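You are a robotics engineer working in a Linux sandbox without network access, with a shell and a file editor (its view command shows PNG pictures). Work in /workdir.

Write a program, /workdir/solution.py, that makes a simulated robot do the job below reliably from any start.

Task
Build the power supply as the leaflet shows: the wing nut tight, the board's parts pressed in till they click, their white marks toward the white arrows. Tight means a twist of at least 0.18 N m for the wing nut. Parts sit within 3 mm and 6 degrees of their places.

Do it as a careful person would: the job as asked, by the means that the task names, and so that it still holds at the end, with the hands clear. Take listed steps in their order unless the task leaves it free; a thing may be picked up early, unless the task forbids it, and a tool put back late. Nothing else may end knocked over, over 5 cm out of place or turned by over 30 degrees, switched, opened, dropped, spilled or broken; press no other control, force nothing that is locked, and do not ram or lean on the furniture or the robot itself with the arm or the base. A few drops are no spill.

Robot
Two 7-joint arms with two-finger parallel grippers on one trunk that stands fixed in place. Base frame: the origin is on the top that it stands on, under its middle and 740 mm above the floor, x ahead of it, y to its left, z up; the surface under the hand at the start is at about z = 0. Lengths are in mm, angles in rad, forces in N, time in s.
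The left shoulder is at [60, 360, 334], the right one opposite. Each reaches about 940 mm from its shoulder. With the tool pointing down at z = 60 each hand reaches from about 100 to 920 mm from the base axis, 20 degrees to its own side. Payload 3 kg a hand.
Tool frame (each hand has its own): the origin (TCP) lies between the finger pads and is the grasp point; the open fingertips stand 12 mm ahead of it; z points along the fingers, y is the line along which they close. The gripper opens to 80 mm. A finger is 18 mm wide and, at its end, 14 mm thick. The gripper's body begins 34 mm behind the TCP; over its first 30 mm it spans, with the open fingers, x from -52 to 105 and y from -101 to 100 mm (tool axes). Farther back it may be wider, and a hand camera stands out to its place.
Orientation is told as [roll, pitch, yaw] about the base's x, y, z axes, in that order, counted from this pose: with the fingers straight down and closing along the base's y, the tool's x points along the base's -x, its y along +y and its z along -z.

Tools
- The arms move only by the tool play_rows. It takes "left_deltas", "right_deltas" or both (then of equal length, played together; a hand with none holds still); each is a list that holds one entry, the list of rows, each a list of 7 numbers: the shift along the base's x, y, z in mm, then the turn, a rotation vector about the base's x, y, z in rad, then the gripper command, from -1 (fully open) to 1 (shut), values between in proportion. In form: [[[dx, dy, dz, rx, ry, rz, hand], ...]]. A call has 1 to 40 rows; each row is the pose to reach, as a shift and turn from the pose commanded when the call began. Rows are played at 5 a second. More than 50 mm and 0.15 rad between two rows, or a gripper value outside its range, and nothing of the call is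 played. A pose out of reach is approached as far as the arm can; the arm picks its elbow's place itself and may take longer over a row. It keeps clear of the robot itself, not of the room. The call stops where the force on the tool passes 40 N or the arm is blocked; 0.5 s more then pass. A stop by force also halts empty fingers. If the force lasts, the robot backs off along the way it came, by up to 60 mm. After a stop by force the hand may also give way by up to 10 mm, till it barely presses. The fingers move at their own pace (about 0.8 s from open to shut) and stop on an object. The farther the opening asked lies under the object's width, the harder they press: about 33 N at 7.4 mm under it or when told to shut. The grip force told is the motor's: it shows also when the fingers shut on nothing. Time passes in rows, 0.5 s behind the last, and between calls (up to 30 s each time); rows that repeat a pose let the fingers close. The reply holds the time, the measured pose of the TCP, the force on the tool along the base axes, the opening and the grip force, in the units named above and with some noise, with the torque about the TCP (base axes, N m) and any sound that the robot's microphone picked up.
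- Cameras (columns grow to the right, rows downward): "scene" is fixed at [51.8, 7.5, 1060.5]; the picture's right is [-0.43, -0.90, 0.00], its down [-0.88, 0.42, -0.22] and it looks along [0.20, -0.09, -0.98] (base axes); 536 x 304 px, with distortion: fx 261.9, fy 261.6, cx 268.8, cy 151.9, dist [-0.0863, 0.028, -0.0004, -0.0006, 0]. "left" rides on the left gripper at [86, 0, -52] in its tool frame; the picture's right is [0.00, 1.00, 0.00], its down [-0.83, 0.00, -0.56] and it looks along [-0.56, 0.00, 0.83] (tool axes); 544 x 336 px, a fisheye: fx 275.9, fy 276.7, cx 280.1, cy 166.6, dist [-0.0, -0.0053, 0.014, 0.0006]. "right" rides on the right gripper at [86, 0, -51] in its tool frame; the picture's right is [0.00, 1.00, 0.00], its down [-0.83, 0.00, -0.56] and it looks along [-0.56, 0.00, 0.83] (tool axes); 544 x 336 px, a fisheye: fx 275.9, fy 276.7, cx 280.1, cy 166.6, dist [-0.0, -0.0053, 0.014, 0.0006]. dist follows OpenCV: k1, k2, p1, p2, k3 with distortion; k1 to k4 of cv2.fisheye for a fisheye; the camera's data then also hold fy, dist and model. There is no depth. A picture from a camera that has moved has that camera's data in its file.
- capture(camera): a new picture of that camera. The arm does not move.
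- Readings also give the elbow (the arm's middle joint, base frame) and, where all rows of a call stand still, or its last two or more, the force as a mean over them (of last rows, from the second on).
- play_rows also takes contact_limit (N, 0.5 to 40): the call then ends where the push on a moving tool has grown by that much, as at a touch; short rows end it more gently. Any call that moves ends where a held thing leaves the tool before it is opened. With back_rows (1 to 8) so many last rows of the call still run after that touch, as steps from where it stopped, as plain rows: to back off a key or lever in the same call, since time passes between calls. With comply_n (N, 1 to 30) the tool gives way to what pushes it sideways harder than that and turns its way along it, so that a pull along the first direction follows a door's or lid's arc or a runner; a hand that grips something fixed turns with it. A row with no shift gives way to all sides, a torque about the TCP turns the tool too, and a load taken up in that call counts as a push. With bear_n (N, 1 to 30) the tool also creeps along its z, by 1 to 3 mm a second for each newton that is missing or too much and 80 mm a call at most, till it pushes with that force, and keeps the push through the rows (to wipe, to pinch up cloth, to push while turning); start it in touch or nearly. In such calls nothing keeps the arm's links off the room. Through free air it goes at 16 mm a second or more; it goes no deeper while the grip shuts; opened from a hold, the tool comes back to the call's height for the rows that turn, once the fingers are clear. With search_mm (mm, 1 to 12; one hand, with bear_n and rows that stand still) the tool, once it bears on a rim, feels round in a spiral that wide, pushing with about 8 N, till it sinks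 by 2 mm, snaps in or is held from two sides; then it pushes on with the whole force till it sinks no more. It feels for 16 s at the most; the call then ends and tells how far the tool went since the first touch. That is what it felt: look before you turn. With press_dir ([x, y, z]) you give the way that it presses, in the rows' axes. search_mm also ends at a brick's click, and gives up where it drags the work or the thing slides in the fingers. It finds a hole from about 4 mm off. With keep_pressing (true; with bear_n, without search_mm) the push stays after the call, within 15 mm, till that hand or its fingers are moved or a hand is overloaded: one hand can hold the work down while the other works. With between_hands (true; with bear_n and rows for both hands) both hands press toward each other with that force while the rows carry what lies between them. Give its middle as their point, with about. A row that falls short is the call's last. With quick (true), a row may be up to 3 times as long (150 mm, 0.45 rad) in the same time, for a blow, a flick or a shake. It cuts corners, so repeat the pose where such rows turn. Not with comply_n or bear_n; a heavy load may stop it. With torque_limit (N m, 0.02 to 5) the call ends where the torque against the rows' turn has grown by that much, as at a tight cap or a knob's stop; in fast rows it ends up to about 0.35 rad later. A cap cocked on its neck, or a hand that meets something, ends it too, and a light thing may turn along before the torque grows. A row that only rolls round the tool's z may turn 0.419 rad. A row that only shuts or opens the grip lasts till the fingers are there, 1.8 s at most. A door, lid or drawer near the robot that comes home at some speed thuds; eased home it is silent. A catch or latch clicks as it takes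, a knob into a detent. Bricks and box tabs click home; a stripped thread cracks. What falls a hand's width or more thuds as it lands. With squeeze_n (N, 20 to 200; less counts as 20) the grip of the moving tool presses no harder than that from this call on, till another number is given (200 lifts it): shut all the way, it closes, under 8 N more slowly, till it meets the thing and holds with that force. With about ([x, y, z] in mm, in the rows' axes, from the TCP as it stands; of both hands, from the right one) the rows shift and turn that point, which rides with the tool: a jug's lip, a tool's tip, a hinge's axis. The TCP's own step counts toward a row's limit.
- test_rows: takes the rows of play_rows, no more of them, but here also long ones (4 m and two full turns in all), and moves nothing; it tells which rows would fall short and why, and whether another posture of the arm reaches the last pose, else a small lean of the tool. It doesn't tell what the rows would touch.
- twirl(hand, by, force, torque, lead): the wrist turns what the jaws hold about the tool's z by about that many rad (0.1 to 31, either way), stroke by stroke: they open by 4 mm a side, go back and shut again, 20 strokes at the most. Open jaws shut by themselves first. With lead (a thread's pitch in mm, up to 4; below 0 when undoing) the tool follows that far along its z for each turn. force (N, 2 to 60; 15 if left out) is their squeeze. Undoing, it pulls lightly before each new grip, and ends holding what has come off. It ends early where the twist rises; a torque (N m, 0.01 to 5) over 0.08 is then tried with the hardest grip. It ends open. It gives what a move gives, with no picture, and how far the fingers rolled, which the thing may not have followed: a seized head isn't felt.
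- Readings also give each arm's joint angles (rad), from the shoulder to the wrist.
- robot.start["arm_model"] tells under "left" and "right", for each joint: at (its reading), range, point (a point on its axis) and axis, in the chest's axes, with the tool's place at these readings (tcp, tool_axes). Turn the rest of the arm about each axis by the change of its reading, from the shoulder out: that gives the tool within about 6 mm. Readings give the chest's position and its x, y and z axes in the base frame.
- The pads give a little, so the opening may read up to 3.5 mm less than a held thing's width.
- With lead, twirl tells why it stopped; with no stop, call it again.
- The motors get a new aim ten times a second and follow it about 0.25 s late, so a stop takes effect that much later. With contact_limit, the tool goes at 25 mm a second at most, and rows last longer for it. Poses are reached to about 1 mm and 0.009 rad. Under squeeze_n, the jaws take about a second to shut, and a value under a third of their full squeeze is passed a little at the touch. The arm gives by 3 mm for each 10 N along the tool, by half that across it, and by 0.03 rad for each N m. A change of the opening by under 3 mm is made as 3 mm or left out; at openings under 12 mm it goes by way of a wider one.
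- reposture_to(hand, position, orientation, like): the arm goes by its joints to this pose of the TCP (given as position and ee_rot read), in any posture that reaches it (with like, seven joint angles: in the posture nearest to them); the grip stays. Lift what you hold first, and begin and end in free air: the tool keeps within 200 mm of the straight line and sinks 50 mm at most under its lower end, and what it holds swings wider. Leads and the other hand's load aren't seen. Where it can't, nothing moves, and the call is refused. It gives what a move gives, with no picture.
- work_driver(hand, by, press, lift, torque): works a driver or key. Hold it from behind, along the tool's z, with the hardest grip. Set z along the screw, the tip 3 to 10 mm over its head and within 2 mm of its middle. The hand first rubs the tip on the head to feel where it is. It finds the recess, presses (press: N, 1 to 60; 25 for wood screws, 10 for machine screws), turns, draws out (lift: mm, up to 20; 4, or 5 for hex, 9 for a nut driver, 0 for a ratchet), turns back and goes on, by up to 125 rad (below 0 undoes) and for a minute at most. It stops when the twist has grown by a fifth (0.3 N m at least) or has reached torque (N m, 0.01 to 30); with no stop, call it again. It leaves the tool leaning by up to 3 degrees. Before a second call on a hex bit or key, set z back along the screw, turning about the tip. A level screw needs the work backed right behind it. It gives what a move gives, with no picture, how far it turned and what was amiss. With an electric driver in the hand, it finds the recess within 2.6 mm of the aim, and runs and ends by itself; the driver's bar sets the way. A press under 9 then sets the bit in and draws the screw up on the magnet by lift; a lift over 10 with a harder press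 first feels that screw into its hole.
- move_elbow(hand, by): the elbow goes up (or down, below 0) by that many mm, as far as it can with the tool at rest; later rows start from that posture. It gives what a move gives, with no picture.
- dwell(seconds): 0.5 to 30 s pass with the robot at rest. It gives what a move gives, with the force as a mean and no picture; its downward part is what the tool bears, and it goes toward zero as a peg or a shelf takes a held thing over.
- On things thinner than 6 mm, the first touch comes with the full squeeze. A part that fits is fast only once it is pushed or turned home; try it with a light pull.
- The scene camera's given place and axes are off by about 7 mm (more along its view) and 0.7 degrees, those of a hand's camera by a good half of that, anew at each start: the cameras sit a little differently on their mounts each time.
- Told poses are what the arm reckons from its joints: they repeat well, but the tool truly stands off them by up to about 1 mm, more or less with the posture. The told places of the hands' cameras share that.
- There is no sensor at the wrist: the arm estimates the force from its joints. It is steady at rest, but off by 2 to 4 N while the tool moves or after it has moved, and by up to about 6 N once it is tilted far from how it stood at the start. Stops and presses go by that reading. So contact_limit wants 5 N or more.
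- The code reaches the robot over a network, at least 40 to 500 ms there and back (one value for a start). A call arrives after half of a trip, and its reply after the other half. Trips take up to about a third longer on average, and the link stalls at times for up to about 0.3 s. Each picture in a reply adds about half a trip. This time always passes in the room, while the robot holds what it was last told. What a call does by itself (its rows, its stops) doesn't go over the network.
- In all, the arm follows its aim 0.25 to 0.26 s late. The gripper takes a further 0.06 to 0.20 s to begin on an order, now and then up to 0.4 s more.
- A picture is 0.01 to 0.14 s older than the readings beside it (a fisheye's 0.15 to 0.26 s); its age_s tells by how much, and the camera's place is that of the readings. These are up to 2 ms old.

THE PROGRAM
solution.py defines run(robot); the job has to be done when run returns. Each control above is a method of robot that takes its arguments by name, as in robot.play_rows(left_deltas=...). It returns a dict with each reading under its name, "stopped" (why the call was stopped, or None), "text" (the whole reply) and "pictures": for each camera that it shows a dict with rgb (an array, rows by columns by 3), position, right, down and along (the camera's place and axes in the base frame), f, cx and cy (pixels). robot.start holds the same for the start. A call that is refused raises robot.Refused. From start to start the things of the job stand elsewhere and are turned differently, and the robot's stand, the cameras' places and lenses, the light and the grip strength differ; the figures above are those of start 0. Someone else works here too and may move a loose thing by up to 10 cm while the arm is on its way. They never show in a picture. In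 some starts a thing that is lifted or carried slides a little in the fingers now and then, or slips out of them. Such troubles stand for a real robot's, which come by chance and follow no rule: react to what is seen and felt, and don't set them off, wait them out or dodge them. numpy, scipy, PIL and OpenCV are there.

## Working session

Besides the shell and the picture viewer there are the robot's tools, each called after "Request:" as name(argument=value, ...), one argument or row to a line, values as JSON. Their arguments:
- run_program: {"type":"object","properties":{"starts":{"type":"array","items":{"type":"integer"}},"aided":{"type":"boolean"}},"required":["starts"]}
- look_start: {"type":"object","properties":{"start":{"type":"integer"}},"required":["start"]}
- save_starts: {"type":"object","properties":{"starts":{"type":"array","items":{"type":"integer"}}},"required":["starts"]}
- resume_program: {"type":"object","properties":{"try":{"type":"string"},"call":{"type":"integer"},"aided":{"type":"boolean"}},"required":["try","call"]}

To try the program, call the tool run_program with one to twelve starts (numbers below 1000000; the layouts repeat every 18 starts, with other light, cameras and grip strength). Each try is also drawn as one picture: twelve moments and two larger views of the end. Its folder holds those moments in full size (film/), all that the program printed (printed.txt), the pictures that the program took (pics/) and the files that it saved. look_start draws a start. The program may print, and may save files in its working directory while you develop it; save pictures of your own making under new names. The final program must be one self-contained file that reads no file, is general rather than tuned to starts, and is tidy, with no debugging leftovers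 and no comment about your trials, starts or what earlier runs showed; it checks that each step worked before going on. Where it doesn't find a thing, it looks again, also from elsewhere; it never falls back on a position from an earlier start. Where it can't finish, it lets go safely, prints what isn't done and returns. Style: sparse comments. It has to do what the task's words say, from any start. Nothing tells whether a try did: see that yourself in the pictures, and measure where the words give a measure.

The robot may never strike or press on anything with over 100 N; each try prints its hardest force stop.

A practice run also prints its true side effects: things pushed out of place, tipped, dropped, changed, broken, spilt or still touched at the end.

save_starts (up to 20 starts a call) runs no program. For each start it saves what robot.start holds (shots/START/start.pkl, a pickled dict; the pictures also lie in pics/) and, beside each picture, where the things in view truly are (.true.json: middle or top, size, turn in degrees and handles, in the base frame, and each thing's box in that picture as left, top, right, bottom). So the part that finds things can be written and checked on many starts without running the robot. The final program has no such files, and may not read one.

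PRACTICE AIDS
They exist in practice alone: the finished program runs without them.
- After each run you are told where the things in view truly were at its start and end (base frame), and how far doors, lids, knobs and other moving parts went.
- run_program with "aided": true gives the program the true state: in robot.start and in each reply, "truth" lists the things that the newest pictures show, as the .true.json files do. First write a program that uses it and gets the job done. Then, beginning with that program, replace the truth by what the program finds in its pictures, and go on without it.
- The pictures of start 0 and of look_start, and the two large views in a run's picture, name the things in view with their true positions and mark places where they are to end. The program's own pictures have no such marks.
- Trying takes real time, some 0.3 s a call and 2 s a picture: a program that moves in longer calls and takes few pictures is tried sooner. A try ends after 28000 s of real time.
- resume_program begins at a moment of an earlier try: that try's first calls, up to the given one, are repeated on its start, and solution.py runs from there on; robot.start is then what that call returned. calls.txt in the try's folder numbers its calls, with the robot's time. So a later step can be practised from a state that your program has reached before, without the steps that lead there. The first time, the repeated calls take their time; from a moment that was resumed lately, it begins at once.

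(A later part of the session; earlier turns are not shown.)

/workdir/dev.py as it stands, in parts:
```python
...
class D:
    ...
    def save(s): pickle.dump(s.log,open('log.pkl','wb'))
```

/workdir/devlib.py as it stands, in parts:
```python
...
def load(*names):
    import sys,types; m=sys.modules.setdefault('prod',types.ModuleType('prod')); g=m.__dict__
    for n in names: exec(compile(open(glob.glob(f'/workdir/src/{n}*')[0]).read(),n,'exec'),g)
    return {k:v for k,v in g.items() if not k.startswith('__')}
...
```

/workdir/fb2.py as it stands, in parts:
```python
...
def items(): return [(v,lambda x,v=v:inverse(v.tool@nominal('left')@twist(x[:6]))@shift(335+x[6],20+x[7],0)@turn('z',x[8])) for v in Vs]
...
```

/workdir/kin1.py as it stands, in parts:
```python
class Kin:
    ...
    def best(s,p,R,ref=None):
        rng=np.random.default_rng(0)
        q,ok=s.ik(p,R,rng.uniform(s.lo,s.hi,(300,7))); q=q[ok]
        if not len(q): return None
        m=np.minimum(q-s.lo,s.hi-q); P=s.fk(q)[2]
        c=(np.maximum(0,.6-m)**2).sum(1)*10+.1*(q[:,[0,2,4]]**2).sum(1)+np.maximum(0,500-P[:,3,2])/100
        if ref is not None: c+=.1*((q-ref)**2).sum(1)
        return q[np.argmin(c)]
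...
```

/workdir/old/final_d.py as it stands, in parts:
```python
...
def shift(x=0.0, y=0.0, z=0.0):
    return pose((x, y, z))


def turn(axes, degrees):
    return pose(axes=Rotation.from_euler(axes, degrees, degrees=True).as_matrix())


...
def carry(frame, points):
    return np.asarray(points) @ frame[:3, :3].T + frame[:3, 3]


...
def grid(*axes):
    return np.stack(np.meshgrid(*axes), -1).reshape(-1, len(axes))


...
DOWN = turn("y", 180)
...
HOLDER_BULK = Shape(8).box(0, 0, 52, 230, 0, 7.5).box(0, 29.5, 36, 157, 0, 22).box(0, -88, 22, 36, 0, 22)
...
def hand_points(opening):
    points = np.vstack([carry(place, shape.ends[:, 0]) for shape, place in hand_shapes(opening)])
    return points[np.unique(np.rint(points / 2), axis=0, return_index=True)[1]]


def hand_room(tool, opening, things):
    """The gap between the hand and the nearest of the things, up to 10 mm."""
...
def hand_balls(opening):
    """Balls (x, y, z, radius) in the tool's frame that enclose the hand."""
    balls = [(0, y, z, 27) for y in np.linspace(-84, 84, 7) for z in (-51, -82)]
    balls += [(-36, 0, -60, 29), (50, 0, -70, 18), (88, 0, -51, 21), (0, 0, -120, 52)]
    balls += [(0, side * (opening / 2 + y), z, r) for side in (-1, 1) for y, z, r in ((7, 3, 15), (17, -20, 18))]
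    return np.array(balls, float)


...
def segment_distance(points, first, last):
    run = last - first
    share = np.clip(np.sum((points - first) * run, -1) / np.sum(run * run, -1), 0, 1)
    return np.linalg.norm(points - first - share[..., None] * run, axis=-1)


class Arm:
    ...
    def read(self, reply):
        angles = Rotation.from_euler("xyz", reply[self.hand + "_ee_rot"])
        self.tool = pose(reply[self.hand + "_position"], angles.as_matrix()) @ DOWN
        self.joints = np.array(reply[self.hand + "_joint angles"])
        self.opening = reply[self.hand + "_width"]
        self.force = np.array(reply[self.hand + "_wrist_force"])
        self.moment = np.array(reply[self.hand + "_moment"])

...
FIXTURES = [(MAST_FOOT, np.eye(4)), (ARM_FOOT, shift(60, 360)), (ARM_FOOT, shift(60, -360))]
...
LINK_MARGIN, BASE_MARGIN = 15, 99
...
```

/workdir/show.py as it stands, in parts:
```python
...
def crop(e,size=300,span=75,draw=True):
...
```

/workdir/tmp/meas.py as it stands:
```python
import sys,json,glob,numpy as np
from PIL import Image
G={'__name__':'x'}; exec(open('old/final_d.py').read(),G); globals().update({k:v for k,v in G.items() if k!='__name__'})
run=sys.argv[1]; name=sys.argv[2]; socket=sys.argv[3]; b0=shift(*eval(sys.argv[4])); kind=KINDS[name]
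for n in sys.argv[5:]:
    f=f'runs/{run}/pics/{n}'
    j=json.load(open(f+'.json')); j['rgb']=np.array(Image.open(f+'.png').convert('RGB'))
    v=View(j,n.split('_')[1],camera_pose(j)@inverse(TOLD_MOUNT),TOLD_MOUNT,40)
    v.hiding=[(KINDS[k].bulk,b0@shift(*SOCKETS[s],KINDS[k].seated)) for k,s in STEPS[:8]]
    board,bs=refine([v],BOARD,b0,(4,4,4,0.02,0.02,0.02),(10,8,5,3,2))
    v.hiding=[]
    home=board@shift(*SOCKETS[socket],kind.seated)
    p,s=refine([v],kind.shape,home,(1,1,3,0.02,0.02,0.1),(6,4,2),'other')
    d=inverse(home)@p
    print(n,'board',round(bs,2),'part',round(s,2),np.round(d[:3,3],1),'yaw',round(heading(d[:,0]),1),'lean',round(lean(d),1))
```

View /workdir/tmp/a.png

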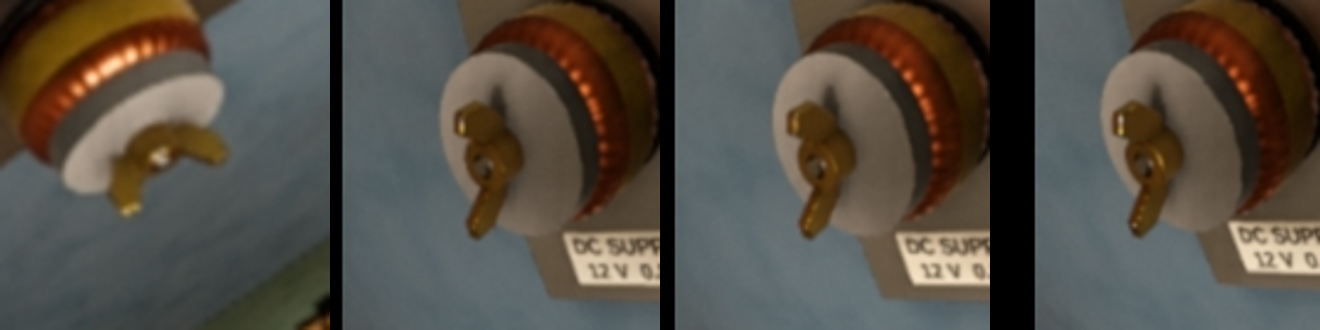

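```bash
cd /workdir && cat tmp/dry.py; sed -n 1,127p src/50_arm.py
```

```text
"""kinematic dry run of the install loop with perfect vision"""
import sys,time; sys.path.insert(0,'/workdir')
import devlib
from devlib import *
globals().update(load('70','75','80'))
import prod
S=pickle.load(open('shots/0/start.pkl','rb')); LAY=pickle.load(open('tmp/layouts.pkl','rb'))
def bench(c,s,rng):
    T={k:list(v) for k,v in LAY[s].items()}; F=lambda t:shift(*t['centre'][:2])@turn('z',t['yaw']+90)
    c.board=F(T['chassis'][0]); c.leaflet=F(T['leaflet'][0])@shift(-96); c.holder=F(T['holder'][0]); c.unsurveyed=False; c.wall=wall_behind(c.board,c.leaflet)
    for p in c.parts:
        t=T[{'toroid':'transformer'}.get(p.name,p.name)].pop()
        if p.name=='card': p.place=c.holder@CARD_SLOT@turn('z',180*rng.integers(2))
        elif t['tilt']<45: p.place=set_down(p.kind.shape,t['centre'],turn('z',t['yaw']+90))
        else: p.place=set_down(p.kind.shape,t['centre'],turn('z',t['yaw']+180*rng.integers(2)+(90 if p.name in('nut','plug') else 0))@ON_FACE@turn('z',rng.choice(p.kind.spins) if p.name in('capacitor','relay') else 0))
class R: start=S
class V: hiding=[]
class Dry(Assembly):
    calls=0; notes=[]; path=[]
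    def reposture(s,arm,j,target=None,splits=1):
        if arm.load:
            P=np.array([arm.tool_at(q)[:3,3] for q in np.linspace(arm.joints,j,8)]); s.path.append(P)
        arm.joints=j; arm.tool=arm.aim=arm.tool_at(j) if target is None else target; s.calls+=1; return True
    def play(s,arm,targets,opening=None,**o):
        if opening is not None: arm.asked=opening; arm.opening=opening or 20
        for t in targets:
            q,g,_=arm.solve(t,arm.joints)
            if not g[0]: s.notes.append('short:'+sys._getframe(2).f_code.co_name+str(sys._getframe(2).f_lineno)); arm.aim=arm.tool; return
            arm.joints=q[0]; arm.tool=t
        arm.aim=targets[-1]; s.calls+=1
    def look(s,arm): v=V(); v.hand=arm.hand; return v
    def inspect(s,part):
        v,arm=s.close_views(part,part.place); s.notes.append(f'v{arm.hand[0]}{len(v)}'); return arm
    def sight(s,*a): pass
    def verify(s,*a): pass
    def stands_proud(s,*a): return False
    def check_load(s,arm): arm.load.doubtful=False; return V()
    def close_in(s,arm,part,place,grasp,*a):
        HB=hand_balls(40); k=min((segment_distance(carry(place@grasp.tool,HB[:,:3]),a.shoulder*(1,1,0),a.shoulder)-HB[:,3]).min() for a in s.arms)
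        if k<106: s.notes.append(f'K{k:.0f}')
        s.move(arm,place@grasp.tool); grasp=grasp.squared or grasp; arm.opening=grasp.width; return inverse(grasp.tool)
    def press(s,arm,goal):
        f=-arm.load.held[0,0]
        if f<arm.load.part.kind.mark_seen: s.notes.append(f'hid{f:.1f}')
        s.move(arm,goal(0)); return True
    thread=screw=press
    def search(s,part): raise Trouble('search')
verbose=len(sys.argv)>3
for s in eval(sys.argv[1]):
    c=Dry(R); bench(c,s%18,np.random.default_rng(s)); out=[]
    def dbg(*a):
        if verbose: print(*a)
        if a[0]=='plan': c.notes.append(a[1][5:8]+a[2][0].upper()+(str(a[3][3]) if len(a[3])>3 else ''))
        if a[0] in('TROUBLE','no route'): c.notes.append(str(a[-1])[:20] if a[0]=='TROUBLE' else 'noroute')
        if a[0]=='drag': c.notes.append(f'drag{a[1][0]}{a[2][:2].round()}{a[3]:.0f}/{a[4]:.0f}')
        if a[0]=='lay': c.notes.append(f'lay{a[2]}')
        if a[0]=='laid': c.notes.append(f'@{a[1][:2].round()}#{a[4]}')
    prod.debug=dbg; prod.MOST_STEPS=6
    for a in c.arms: c.reposture(a,a.parking(np.zeros(3)))
    for part in c.parts:
        if len(sys.argv)<3 or sys.argv[2]=='all' or part.name in sys.argv[2]:
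            t=time.time(); c.notes=[]; c.calls=0; c.path=[]
            try: c.persist(lambda: c.advance(part), lambda: part.fitted is not None)
            except Failure as e: c.notes.append('FAILED')
            for a in c.arms: a.load=None
            if c.path:
                P=np.vstack(c.path); y0=abs(P[0,1])
                if np.abs(P[:,1]).max()>max(500,y0+25) or P[:,2].max()>400 or P[:,0].min()<min(110,P[0,0]-25): c.notes+=[f'SWING y{y0:.0f}->{np.abs(P[:,1]).max():.0f} z{P[:,2].max():.0f} x{P[:,0].min():.0f} n{len(c.path)}','','']
            if len(c.notes)>2 or time.time()-t>25 or len(sys.argv)>2: out.append(f"{part.name[:4]} {' '.join(c.notes)} {time.time()-t:.0f}s")
        part.place=None; part.fitted=shift(*SOCKETS[part.socket],part.kind.seated)
    print(s,' | '.join(out),flush=True)

# ---------------------------------------------------------------- arms

# Balls round the right arm standing straight up: the joint that carries each, x, y, z, radius. The left mirrors it.
LINK_BALLS = np.array([
    (0, 0, 0, 165, 60), (0, 0, 0, 215, 60), (0, 0, -15, 265, 64), (0, 0, -25, 325, 62), (0, 0, -78, 333, 58),
    (1, 0, 78, 333, 58), (1, 0, 25, 341, 62), (1, 0, 15, 400, 64), (1, 0, 0, 450, 60), (1, 0, 0, 500, 60),
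    (2, 0, 0, 555, 60), (2, -3, 0, 600, 57), (2, 41, 15, 602, 66), (2, 82, 0, 649, 60), (2, 82, 60, 649, 58),
    (3, 82, -60, 649, 58), (3, 41, -15, 697, 66), (3, -3, 0, 698, 57), (3, 0, 0, 745, 60),
    (4, 0, 0, 800, 60), (4, 0, 12, 855, 56),
    (4, 0, 70, 880, 37), (4, 0, 82, 920, 38), (4, 0, 88, 960, 39), (4, 0, 88, 995, 43), (4, 0, 88, 1033, 47),
    (5, 0, 0, 1033, 57), (5, -44, 0, 1025, 54), (5, -88, 0, 1050, 48), (5, -88, 0, 990, 47), (6, -88, 0, 1112, 50)])
CARRIERS = LINK_BALLS[:, 0]
FIRST_FREE, FIRST_FOREARM, FIRST_WRIST, FIRST_HAND = 7, 21, 26, len(LINK_BALLS)


def hand_balls(opening):
    """Balls (x, y, z, radius) in the tool's frame that enclose the hand."""
    balls = [(0, y, z, 27) for y in np.linspace(-84, 84, 7) for z in (-51, -82)]
    balls += [(-36, 0, -60, 29), (50, 0, -70, 18), (88, 0, -51, 21), (0, 0, -120, 52)]
    balls += [(0, side * (opening / 2 + y), z, r) for side in (-1, 1) for y, z, r in ((7, 3, 15), (17, -20, 18))]
    return np.array(balls, float)


def ball_gaps(centres, radii, other_centres, other_radii):
    """For each of the first balls, the distance from its surface to the nearest of the others."""
    squares = (np.sum(centres ** 2, -1)[..., None] + np.sum(other_centres ** 2, -1)[:, None]
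               - 2 * centres @ other_centres.transpose(0, 2, 1))
    return (np.sqrt(np.abs(squares)) - other_radii).min(-1) - radii


def segment_distance(points, first, last):
    run = last - first
    share = np.clip(np.sum((points - first) * run, -1) / np.sum(run * run, -1), 0, 1)
    return np.linalg.norm(points - first - share[..., None] * run, axis=-1)


class Arm:
    """One arm's kinematics and its present state."""

    def __init__(self, hand, start):
        model, chest = start["arm_model"][hand], np.array(start["chest position"])
        self.hand = hand
        self.pivots, self.axes = np.array(model["point"]) + chest, unit(np.array(model["axis"]))
        self.rest, (self.low, self.high) = np.array(model["at"]), np.array(model["range"]).T
        self.rest_tool = pose(model["tcp"] + chest, Rotation.from_matrix(np.transpose(model["tool_axes"])).as_matrix())
        self.crosses = np.array([np.cross(np.eye(3), axis) for axis in self.axes])
        self.shoulder = self.pivots[0]
        self.side = np.sign(self.shoulder[1])
        self.low, self.high = np.maximum(self.low, -MOST_BEND), np.minimum(self.high, MOST_BEND)
        spins, offsets = (each[0, CARRIERS] for each in self.links(np.zeros(7)))
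        upright = LINK_BALLS[:, 1:4] * (1, -self.side, 1) + self.shoulder * (1, 1, 0)
        self.link_centres = np.einsum("ba,bac->bc", upright - offsets, spins)
        self.refused = []
        self.read(start)
        self.aim, self.asked = self.tool, self.opening
        self.mount, self.balance = TOLD_MOUNT, 1.0
        self.load = None

    def read(self, reply):
        angles = Rotation.from_euler("xyz", reply[self.hand + "_ee_rot"])
        self.tool = pose(reply[self.hand + "_position"], angles.as_matrix()) @ DOWN
        self.joints = np.array(reply[self.hand + "_joint angles"])
        self.opening = reply[self.hand + "_width"]
        self.force = np.array(reply[self.hand + "_wrist_force"])
        self.moment = np.array(reply[self.hand + "_moment"])

    def links(self, joints):
        """How each link is turned and shifted from its rest, for rows of joint angles."""
        angles = (np.atleast_2d(joints) - self.rest)[..., None, None]
        spins = np.eye(3) + np.sin(angles) * self.crosses + (1 - np.cos(angles)) * (self.crosses @ self.crosses)
        offsets = self.pivots[..., None] - spins @ self.pivots[..., None]
        for j in range(1, 7):
            spins[:, j], offsets[:, j] = spins[:, j - 1] @ spins[:, j], spins[:, j - 1] @ offsets[:, j] + offsets[:, j - 1]
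        return spins, offsets[..., 0]

    def forward(self, joints):
        """Tool positions and axes, and the joints' pivots and axes, for rows of joint angles."""
        spins, offsets = self.links(joints)
        return (spins[:, 6] @ self.rest_tool[:3, 3] + offsets[:, 6], spins[:, 6] @ self.rest_tool[:3, :3],
                (spins @ self.pivots[..., None])[..., 0] + offsets, (spins @ self.axes[..., None])[..., 0])

    def tool_at(self, joints):
        position, spin = self.forward(joints)[:2]
        return pose(position[0], spin[0])

    def solve(self, target, seeds, steps=40):
        """Joint angles near the seeds that reach the target, which of them do, and how nimble they are."""
        joints = np.atleast_2d(seeds).copy()
        for _ in range(steps):
            position, spin, pivots, axes = self.forward(joints)
            turning = Rotation.from_matrix(target[:3, :3] @ spin.transpose(0, 2, 1)).as_rotvec()
            error = np.c_[(target[:3, 3] - position) / 400, turning]
            rates = np.concatenate([np.cross(axes, position[:, None] - pivots) / 400, axes], 2)
            square = rates.transpose(0, 2, 1) @ rates
            if np.abs(error).max() < 2e-4:
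                break
            step = (rates @ np.linalg.solve(square + 1e-3 * np.eye(6), error[..., None]))[..., 0]
            step *= np.minimum(1, 0.5 / (np.abs(step).max(1, keepdims=True) + 1e-9))
            joints = np.clip(joints + step, self.low + 0.07, self.high - 0.07)
        return joints, np.linalg.norm(error, axis=1) < 2e-3, np.sqrt(np.abs(np.linalg.eigvalsh(square)[:, 0]))

    def balls(self, joints):
        """Centres and radii of the balls round the links, the hand and its load."""
        spins, offsets = self.links(joints)
        carried = np.vstack([hand_balls(self.opening)] + ([self.load.ball()] if self.load else []))
        centres = np.vstack([self.link_centres, carry(self.rest_tool, carried[:, :3])])
        carriers = np.r_[CARRIERS, [6] * len(carried)]
        return ((spins[:, carriers] @ centres[..., None])[..., 0] + offsets[:, carriers],
                np.r_[LINK_BALLS[:, 4], carried[:, 3]])

    def parking(self, spot):
        """A posture out of the way. If the other hand is to work near this arm's base, it turns its back on the spot."""
        ahead, inward = (spot[:2] - self.shoulder[:2]) * (1, -self.side)
        if np.hypot(ahead, inward) < 290:
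            return np.r_[np.clip(np.arctan2(inward, ahead) - np.pi, -2.7, -1.3), FOLDED]
        return np.r_[min(self.joints[0], -1.3) if np.abs(self.joints[1:] - FOLDED).max() < 0.2 else -1.3, FOLDED]


FOLDED = np.array([-0.15, 0, 2.05, 0, 1.2, 0])
MOST_BEND = np.array([4, 4, 2.1, 2.91, 4, 4, 4])


def camera_pose(picture):
    axes = np.c_[picture["right"], picture["down"], picture["along"]]
    return pose(picture["position"], Rotation.from_matrix(axes).as_matrix())
```

```bash
cd /workdir && python tmp/meas.py 047_start107 relay relay "(384,-80,0)" 991_left 1002_left; python tmp/meas.py 047_start102 nut stud "(335,19,0)" 733_right 746_right 830_right; python - <<'E'
import json,glob,numpy as np
from PIL import Image
run='runs/047_start107'
fs=sorted(glob.glob(f'{run}/pics/*.json'),key=lambda f:int(f.split('/')[-1].split('_')[0]))
fs=[f for f in fs if int(f.split('/')[-1].split('_')[0])>0]
calls=[l.split() for l in open(f'{run}/calls.txt')]
caps=[c for c in calls if c[3]=='capture']
print([c[0] for c in calls if c[3]=='dwell'])
for f,c in zip(fs,caps):
    if not 490<int(c[0])<850: continue
    j=json.load(open(f)); R=np.array([j['right'],j['down'],j['along']]).T
    tcp=np.array(j['position'])+R@np.array([0,42.5,91.4]); z=R@np.array([0,-0.56,0.83]);y=R[:,0]
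    print(c[0],c[1],f.split('/')[-1][:-5],np.round(tcp).astype(int),np.round(y,1))
W=Image.new('RGB',(816*2,504))
for i,n in enumerate(['991_left','1002_left']): W.paste(Image.open(f'{run}/pics/{n}.png').convert('RGB').rotate(180).crop((136,60,408,228)).resize((816,504),Image.LANCZOS),(i*816,0))
W.save('tmp/a.png')
E
for r in runs/04[5-7]*; do echo -n "$r: "; grep -c dwell $r/calls.txt; done
```

```text
991_left board 0.8 part 0.79 [ 0.1 -0.4  1.4] yaw 0.8 lean 2.0
1002_left board 0.81 part 0.76 [-0.2 -0.3  1.5] yaw 0.5 lean 2.0
733_right board 0.81 part 0.49 [-0.4 -0.  -0.3] yaw 5.1 lean 0.7
746_right board 0.79 part 0.52 [-0.4 -0.1 -0.4] yaw 3.7 lean 0.0
830_right board 0.77 part 0.46 [-0.3  0.1 -0.3] yaw -5.2 lean 0.1
['579', '696']
492 1043.2 546_right [ 421 -150  124] [-0. -1. -0.]
493 1043.7 547_right [ 421 -150  124] [-0. -1. -0.]
497 1050.7 551_right [ 249 -254   91] [-0.5  0.9  0. ]
501 1060.1 555_right [ 259 -256   91] [-0.7 -0.8 -0. ]
506 1074.1 561_right [ 311 -256   74] [ 0.1  1.  -0. ]
508 1076.4 563_right [ 281 -255   36] [ 0.1  1.  -0. ]
511 1080.8 566_right [ 264 -251   15] [ 0.1  1.  -0. ]
515 1086.2 570_right [ 292 -254   89] [ 0.1  1.  -0. ]
518 1092.8 573_right [391 -10 261] [ 0.8  0.  -0.6]
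522 1101.9 577_left [410  70 287] [ 0.5 -0.4  0.7]
524 1103.8 579_left [400  36 274] [ 0.5 -0.4  0.7]
527 1108.2 582_left [394  12 265] [ 0.5 -0.4  0.7]
534 1120.0 589_left [394  12 265] [ 0.5 -0.4  0.7]
538 1127.5 594_left [ 421 -203  112] [-1. -0. -0.]
540 1130.1 596_left [ 421 -204   71] [-1.  0. -0.]
559 1175.1 615_left [391  16 261] [-1.  0. -0.]
563 1182.2 619_right [390 -80 263] [1. 0. 0.]
565 1184.1 621_right [390 -41 261] [ 1. -0.  0.]
568 1188.5 625_right [391 -14 260] [ 1. -0.  0.]
575 1200.1 632_right [391 -14 260] [ 1. -0.  0.]
586 1224.4 643_left [444  90 329] [-0.  1. -0.]
588 1226.8 645_left [273 101 329] [0. 1. 0.]
590 1229.3 647_left [293 420 329] [0. 1. 0.]
592 1231.7 649_left [464 400 329] [0. 1. 0.]
594 1233.8 651_left [479 420 362] [0. 1. 0.]
600 1247.4 657_right [443 -91 328] [ 0.  1. -0.]
602 1250.5 660_right [ 274 -100  328] [ 0.  1. -0.]
604 1252.8 662_right [ 294 -420  328] [-0.  1. -0.]
606 1256.0 664_right [ 462 -400  328] [0. 1. 0.]
608 1258.8 666_right [ 479 -419  361] [-0.  1.  0.]
610 1273.2 668_right [ 437 -212  108] [-0.4  0.9  0. ]
612 1277.5 670_right [ 446 -214  108] [-0.8 -0.7  0. ]
614 1311.7 672_right [ 440 -211  107] [-0.4  0.9  0. ]
616 1315.9 674_right [ 449 -214  107] [-0.8 -0.7  0. ]
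619 1336.4 678_right [ 474 -204  101] [ 0.2 -1.  -0. ]
621 1338.6 680_right [ 449 -208   59] [ 0.2 -1.  -0. ]
624 1343.0 683_right [ 439 -210   37] [ 0.2 -1.  -0. ]
628 1348.4 687_right [ 460 -207  115] [ 0.2 -1.  -0. ]
632 1357.1 691_right [339   2 180] [-0.8 -0.   0.6]
636 1364.5 695_left [350  63 198] [-0.5  0.5 -0.7]
638 1367.2 697_left [340  29 183] [-0.5  0.5 -0.7]
641 1371.6 700_left [332   6 173] [-0.5  0.5 -0.7]
649 1384.6 708_left [332   6 173] [-0.5  0.5 -0.7]
652 1390.7 711_left [ 421 -203  106] [1. 0. 0.]
654 1393.1 713_left [ 421 -203   60] [1. 0. 0.]
672 1433.9 732_left [392   5 259] [-0.8  0.  -0.6]
675 1443.8 735_left [391   3 259] [-1.  0. -0.]
680 1453.4 740_right [392 -91 260] [1. 0. 0.]
682 1455.4 742_right [391 -52 259] [1. 0. 0.]
685 1459.8 745_right [392 -27 259] [1. 0. 0.]
693 1474.1 753_right [392 -27 259] [1. 0. 0.]
702 1495.6 763_left [443  91 329] [-0.  1. -0.]
704 1498.7 765_left [273 100 328] [ 0.  1. -0.]
706 1501.7 767_left [294 420 329] [0. 1. 0.]
708 1504.9 769_left [463 401 328] [ 0.  1. -0.]
710 1507.0 771_left [479 420 362] [0. 1. 0.]
716 1521.2 777_right [443 -91 329] [0. 1. 0.]
718 1524.3 779_right [ 274 -100  328] [ 0.  1. -0.]
720 1526.6 781_right [ 294 -420  328] [-0.  1.  0.]
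722 1529.8 783_right [ 462 -401  328] [-0.  1.  0.]
724 1532.0 785_right [ 479 -420  361] [-0.  1. -0.]
729 1549.6 790_right [ 401 -352   91] [-0.  1. -0.]
731 1553.7 792_right [ 409 -357   90] [-0.9 -0.4 -0. ]
733 1559.9 795_right [ 402 -351   96] [-0.  1.  0.]
735 1564.1 797_right [ 410 -357   95] [-0.9 -0.4 -0. ]
739 1575.6 801_right [ 436 -328   87] [ 0.6 -0.8 -0. ]
741 1577.7 803_right [ 423 -338   41] [ 0.6 -0.8  0. ]
744 1582.1 806_right [ 417 -344   16] [ 0.6 -0.8  0. ]
748 1587.6 810_right [ 428 -334   98] [ 0.6 -0.8  0. ]
753 1598.2 815_right [327 -11 165] [-0.8 -0.   0.6]
758 1606.5 820_left [357  70 207] [ 0.8  0.  -0.6]
760 1608.5 822_left [344  38 190] [ 0.8  0.  -0.6]
763 1612.8 825_left [336  18 178] [ 0.8  0.  -0.6]
770 1624.5 832_left [336  18 178] [ 0.8  0.  -0.6]
773 1630.0 835_left [ 421 -203  119] [ 1.  0. -0.]
775 1632.6 837_left [ 421 -203   73] [1. 0. 0.]
793 1673.0 856_left [391  18 260] [-0.8 -0.  -0.6]
797 1681.3 860_right [391 -78 262] [0.8 0.  0.6]
799 1683.2 862_right [393 -39 259] [0.8 0.  0.6]
802 1687.6 865_right [393 -14 258] [0.8 0.  0.6]
810 1701.6 873_right [393 -14 258] [0.8 0.  0.6]
813 1708.4 876_right [ 421 -202  112] [-1. -0.  0.]
815 1711.6 878_right [ 422 -202   67] [-1. -0.  0.]
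824 1732.7 888_right [ 421 -203  111] [-1. -0. -0.]
825 1733.2 889_right [ 421 -203  111] [-1. -0. -0.]
830 1741.5 894_right [ 432 -438   86] [0.2 1.  0. ]
832 1745.8 896_right [ 439 -445   85] [-1.  -0.1 -0. ]
835 1756.3 899_right [ 438 -441   88] [-0.2  1.   0. ]
837 1758.5 901_right [ 438 -441   39] [-0.2  1.  -0. ]
840 1762.8 904_right [ 438 -441   13] [-0.2  1.  -0. ]
844 1768.6 908_right [ 438 -441   97] [-0.2  1.   0. ]
848 1777.4 912_right [349 -46  92] [-1. -0. -0.]
runs/045_start90: 0
runs/045_start91: 1
runs/045_start92: 2
runs/045_start93: 0
runs/045_start94: 0
runs/045_start95: 0
runs/046_start100: 1
runs/046_start101: 0
runs/046_start96: 0
runs/046_start97: 0
runs/046_start98: 0
runs/046_start99: 0
runs/047_start102: 0
runs/047_start103: 0
runs/047_start104: 1
runs/047_start105: 2
runs/047_start106: 0
runs/047_start107: 2
```

View /workdir/tmp/a.png

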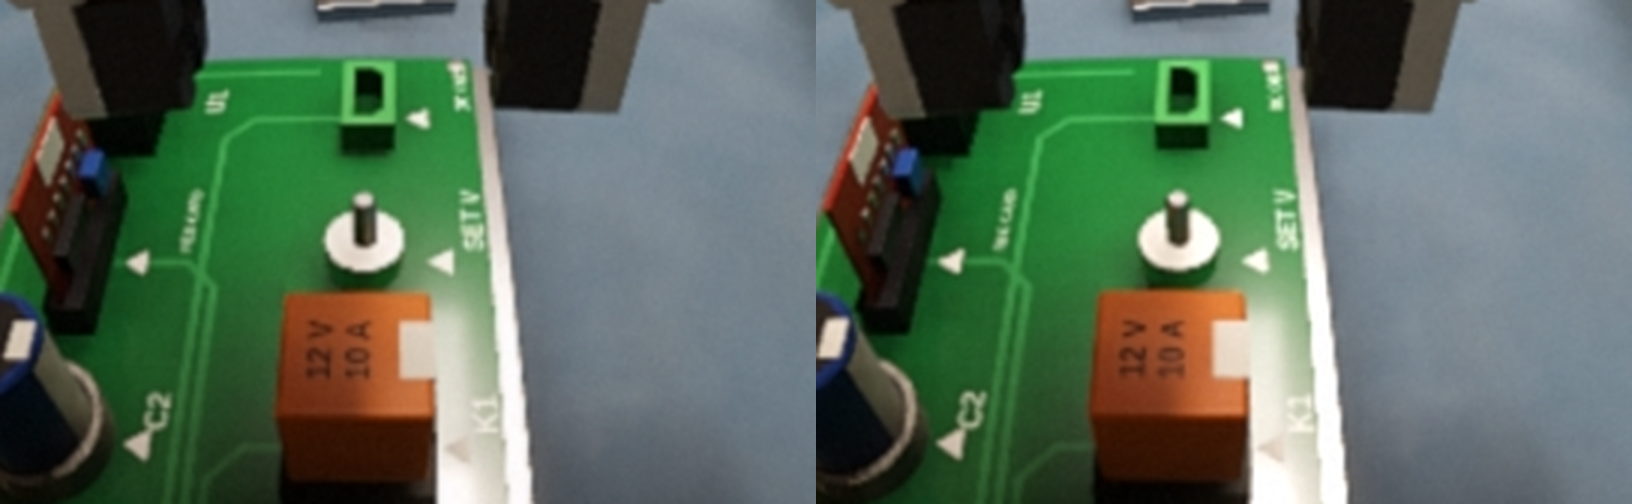

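```bash
cd /workdir && cat > tmp/reach104.py <<'E'
G={'__name__':'x'}; exec(open('old/final_d.py').read(),G); globals().update({k:v for k,v in G.items() if k!='__name__'})
things=[(HOLDER_BULK,shift(204,-335)@turn('z',12))]+FIXTURES
B=hand_balls(0); P=hand_points(0.0); best=[]
for dx,dy in grid([0,8,16],[-16,0,8,16]):
    spot=carry(shift(145,-301,2)@turn('z',20),(dx,dy,0))
    for yaw in range(0,360,15):
        for tilt in range(-60,61,5):
            tool=shift(*spot)@turn('z',yaw)@turn('y',tilt)@DOWN@shift(x=9*np.sign(tilt),z=-12)
            room=(segment_distance(carry(tool,B[:,:3]),np.array([60,-360,0.]),np.array([60,-360,334.]))-B[:,3]).min()
            if room>75 and carry(tool,P)[:,2].min()>0.5 and hand_room(tool,0,things)>1: best.append((round(room,1),dx,dy,yaw,tilt))
print('needs',BASE_MARGIN,'best',sorted(best)[-3:])
E
python tmp/reach104.py
python - <<'E'
import glob,json,numpy as np
for run in sorted(glob.glob('runs/04[5-7]*')):
    fs=sorted(glob.glob(f'{run}/pics/*.json'),key=lambda f:int(f.split('/')[-1].split('_')[0]))
    fs=[f for f in fs if int(f.split('/')[-1].split('_')[0])>0]
    calls=[l.split() for l in open(f'{run}/calls.txt')]
    caps=[int(c[0]) for c in calls if c[3]=='capture']
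    z=[json.load(open(f))['position'][2] for f in fs]
    out=[]
    for d in [int(c[0]) for c in calls if c[3]=='dwell']:
        k=next(i for i,c in enumerate(caps) if c>d); out.append((d,'searched' if z[k]>380 else 'went on'))
    if out: print(run,out)
E
```

```text
needs 99 best [(np.float64(84.4), np.int64(16), np.int64(16), 210, -25), (np.float64(85.2), np.int64(16), np.int64(16), 195, -25), (np.float64(86.1), np.int64(16), np.int64(16), 180, -25)]
runs/045_start91 [(166, 'searched')]
runs/045_start92 [(712, 'searched'), (870, 'searched')]
runs/046_start100 [(168, 'searched')]
runs/047_start104 [(482, 'searched')]
runs/047_start105 [(299, 'searched'), (494, 'searched')]
runs/047_start107 [(579, 'searched'), (696, 'searched')]
```

```bash
cd /workdir && cmp solution.py old/final_d.py && cmp solution.py runs/047_start107/solution.py && echo "same file as tried"; grep -n "#" solution.py | cut -c1-150; grep -n -E "^(import|from) |print\(|truth|\bopen\(" solution.py; cat runs/04[5-7]*/printed.txt | sort | uniq -c
```

```text
same file as tried
33:# ---------------------------------------------------------------- poses (4 x 4 matrices)
86:# ---------------------------------------------------------------- shapes
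88:# Colour under the bench's usual light, spread of its hue, spread of its brightness (both as logarithms).
199:# ---------------------------------------------------------------- the hand, the board and its parts
201:SIDE = turn("z", 90) @ turn("x", 90)            # outlines in (y, z), drawn out along x
202:FRONT = turn("x", 90)                           # outlines in (x, z), drawn out along -y
221:# The board's frame lies on the bench under the chassis' middle; the white arrows are on the sockets' -x side.
267:# The leaflet's frame lies on the bench under the middle of its front edge.
272:# Each part's frame lies in its middle, with z up as it is fitted and its white mark toward -x.
356:    least_depth: float = 1.5    # of the faces' middle beyond the TCP
367:    rests: list             # ways to lie on the bench, the usual one first
369:    seated: float           # height of its middle when it is home
370:    travel: float           # from its first touch to home
371:    spins: tuple = (0,)     # turns about z that change only its marks
372:    ends: tuple = (np.eye(4),)      # the same, end for end
373:    alike: tuple = (np.eye(4),)     # turns that change nothing that shows
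375:    most_lean: float = 0    # of the hand that fits it
376:    mark_seen: float = -2   # a held part's mark shows if the cosine of its angle from the hand's camera is over this
422:# ---------------------------------------------------------------- pictures and fitting
920:# ---------------------------------------------------------------- finding things on the bench
1110:# ---------------------------------------------------------------- grasps
1153:    tool: np.ndarray        # in the part's frame
1156:    way: tuple              # which pinch, yaw and tilt
1157:    squared: object = None  # the grasp that it becomes if the jaws turn the part as they close
1214:# ---------------------------------------------------------------- arms
1216:# Balls round the right arm standing straight up: the joint that carries each, x, y, z, radius. The left mirrors it.
1341:# ---------------------------------------------------------------- moving
1573:CRAMPED = [(0.3, -0.8, 2.7, 1.8, 0.3), (0.5, 0.3, 2.7, 2.6, -0.25), (1.4, -1.1, 2.7, 1.4, 1.8)]    # for work near the base
1595:# ---------------------------------------------------------------- what is known of the bench
1601:    place: np.ndarray = None    # while it lies loose
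1602:    fitted: np.ndarray = None   # in the board's frame, once it is home
1603:    missed: list = field(default_factory=list)      # the hands and tool poses with which a pick failed
1604:    laid: list = field(default_factory=list)        # the spots where it has been laid down
1605:    tried: bool = False         # its ends look alike, but a try has told which is up
1620:    held: np.ndarray            # the part in the tool's frame
1799:# ---------------------------------------------------------------- looking
2046:# ---------------------------------------------------------------- picking up and handing over
2347:CENTRED = (1, 0, 1, 0, 1, 0)    # the jaws centre and square what they close on
2351:# ---------------------------------------------------------------- fitting
2:from contextlib import suppress
3:from dataclasses import dataclass, field
4:from functools import cache, cached_property, partial
5:from itertools import chain
7:import cv2
8:import numpy as np
9:from scipy import ndimage
10:from scipy.optimize import least_squares, linear_sum_assignment
11:from scipy.spatial.transform import Rotation
2362:            print(f"Stopped: {failure}.")
2376:        print("Not done: " + ", ".join(undone) if undone else "The power supply is built.")
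      1 Not done: card (not fitted), sink (not fitted), fuse (not fitted), relay (not fitted), knob (not fitted), plug (not fitted)
      1 Stopped: no hand gets at it.
     17 The power supply is built.
```

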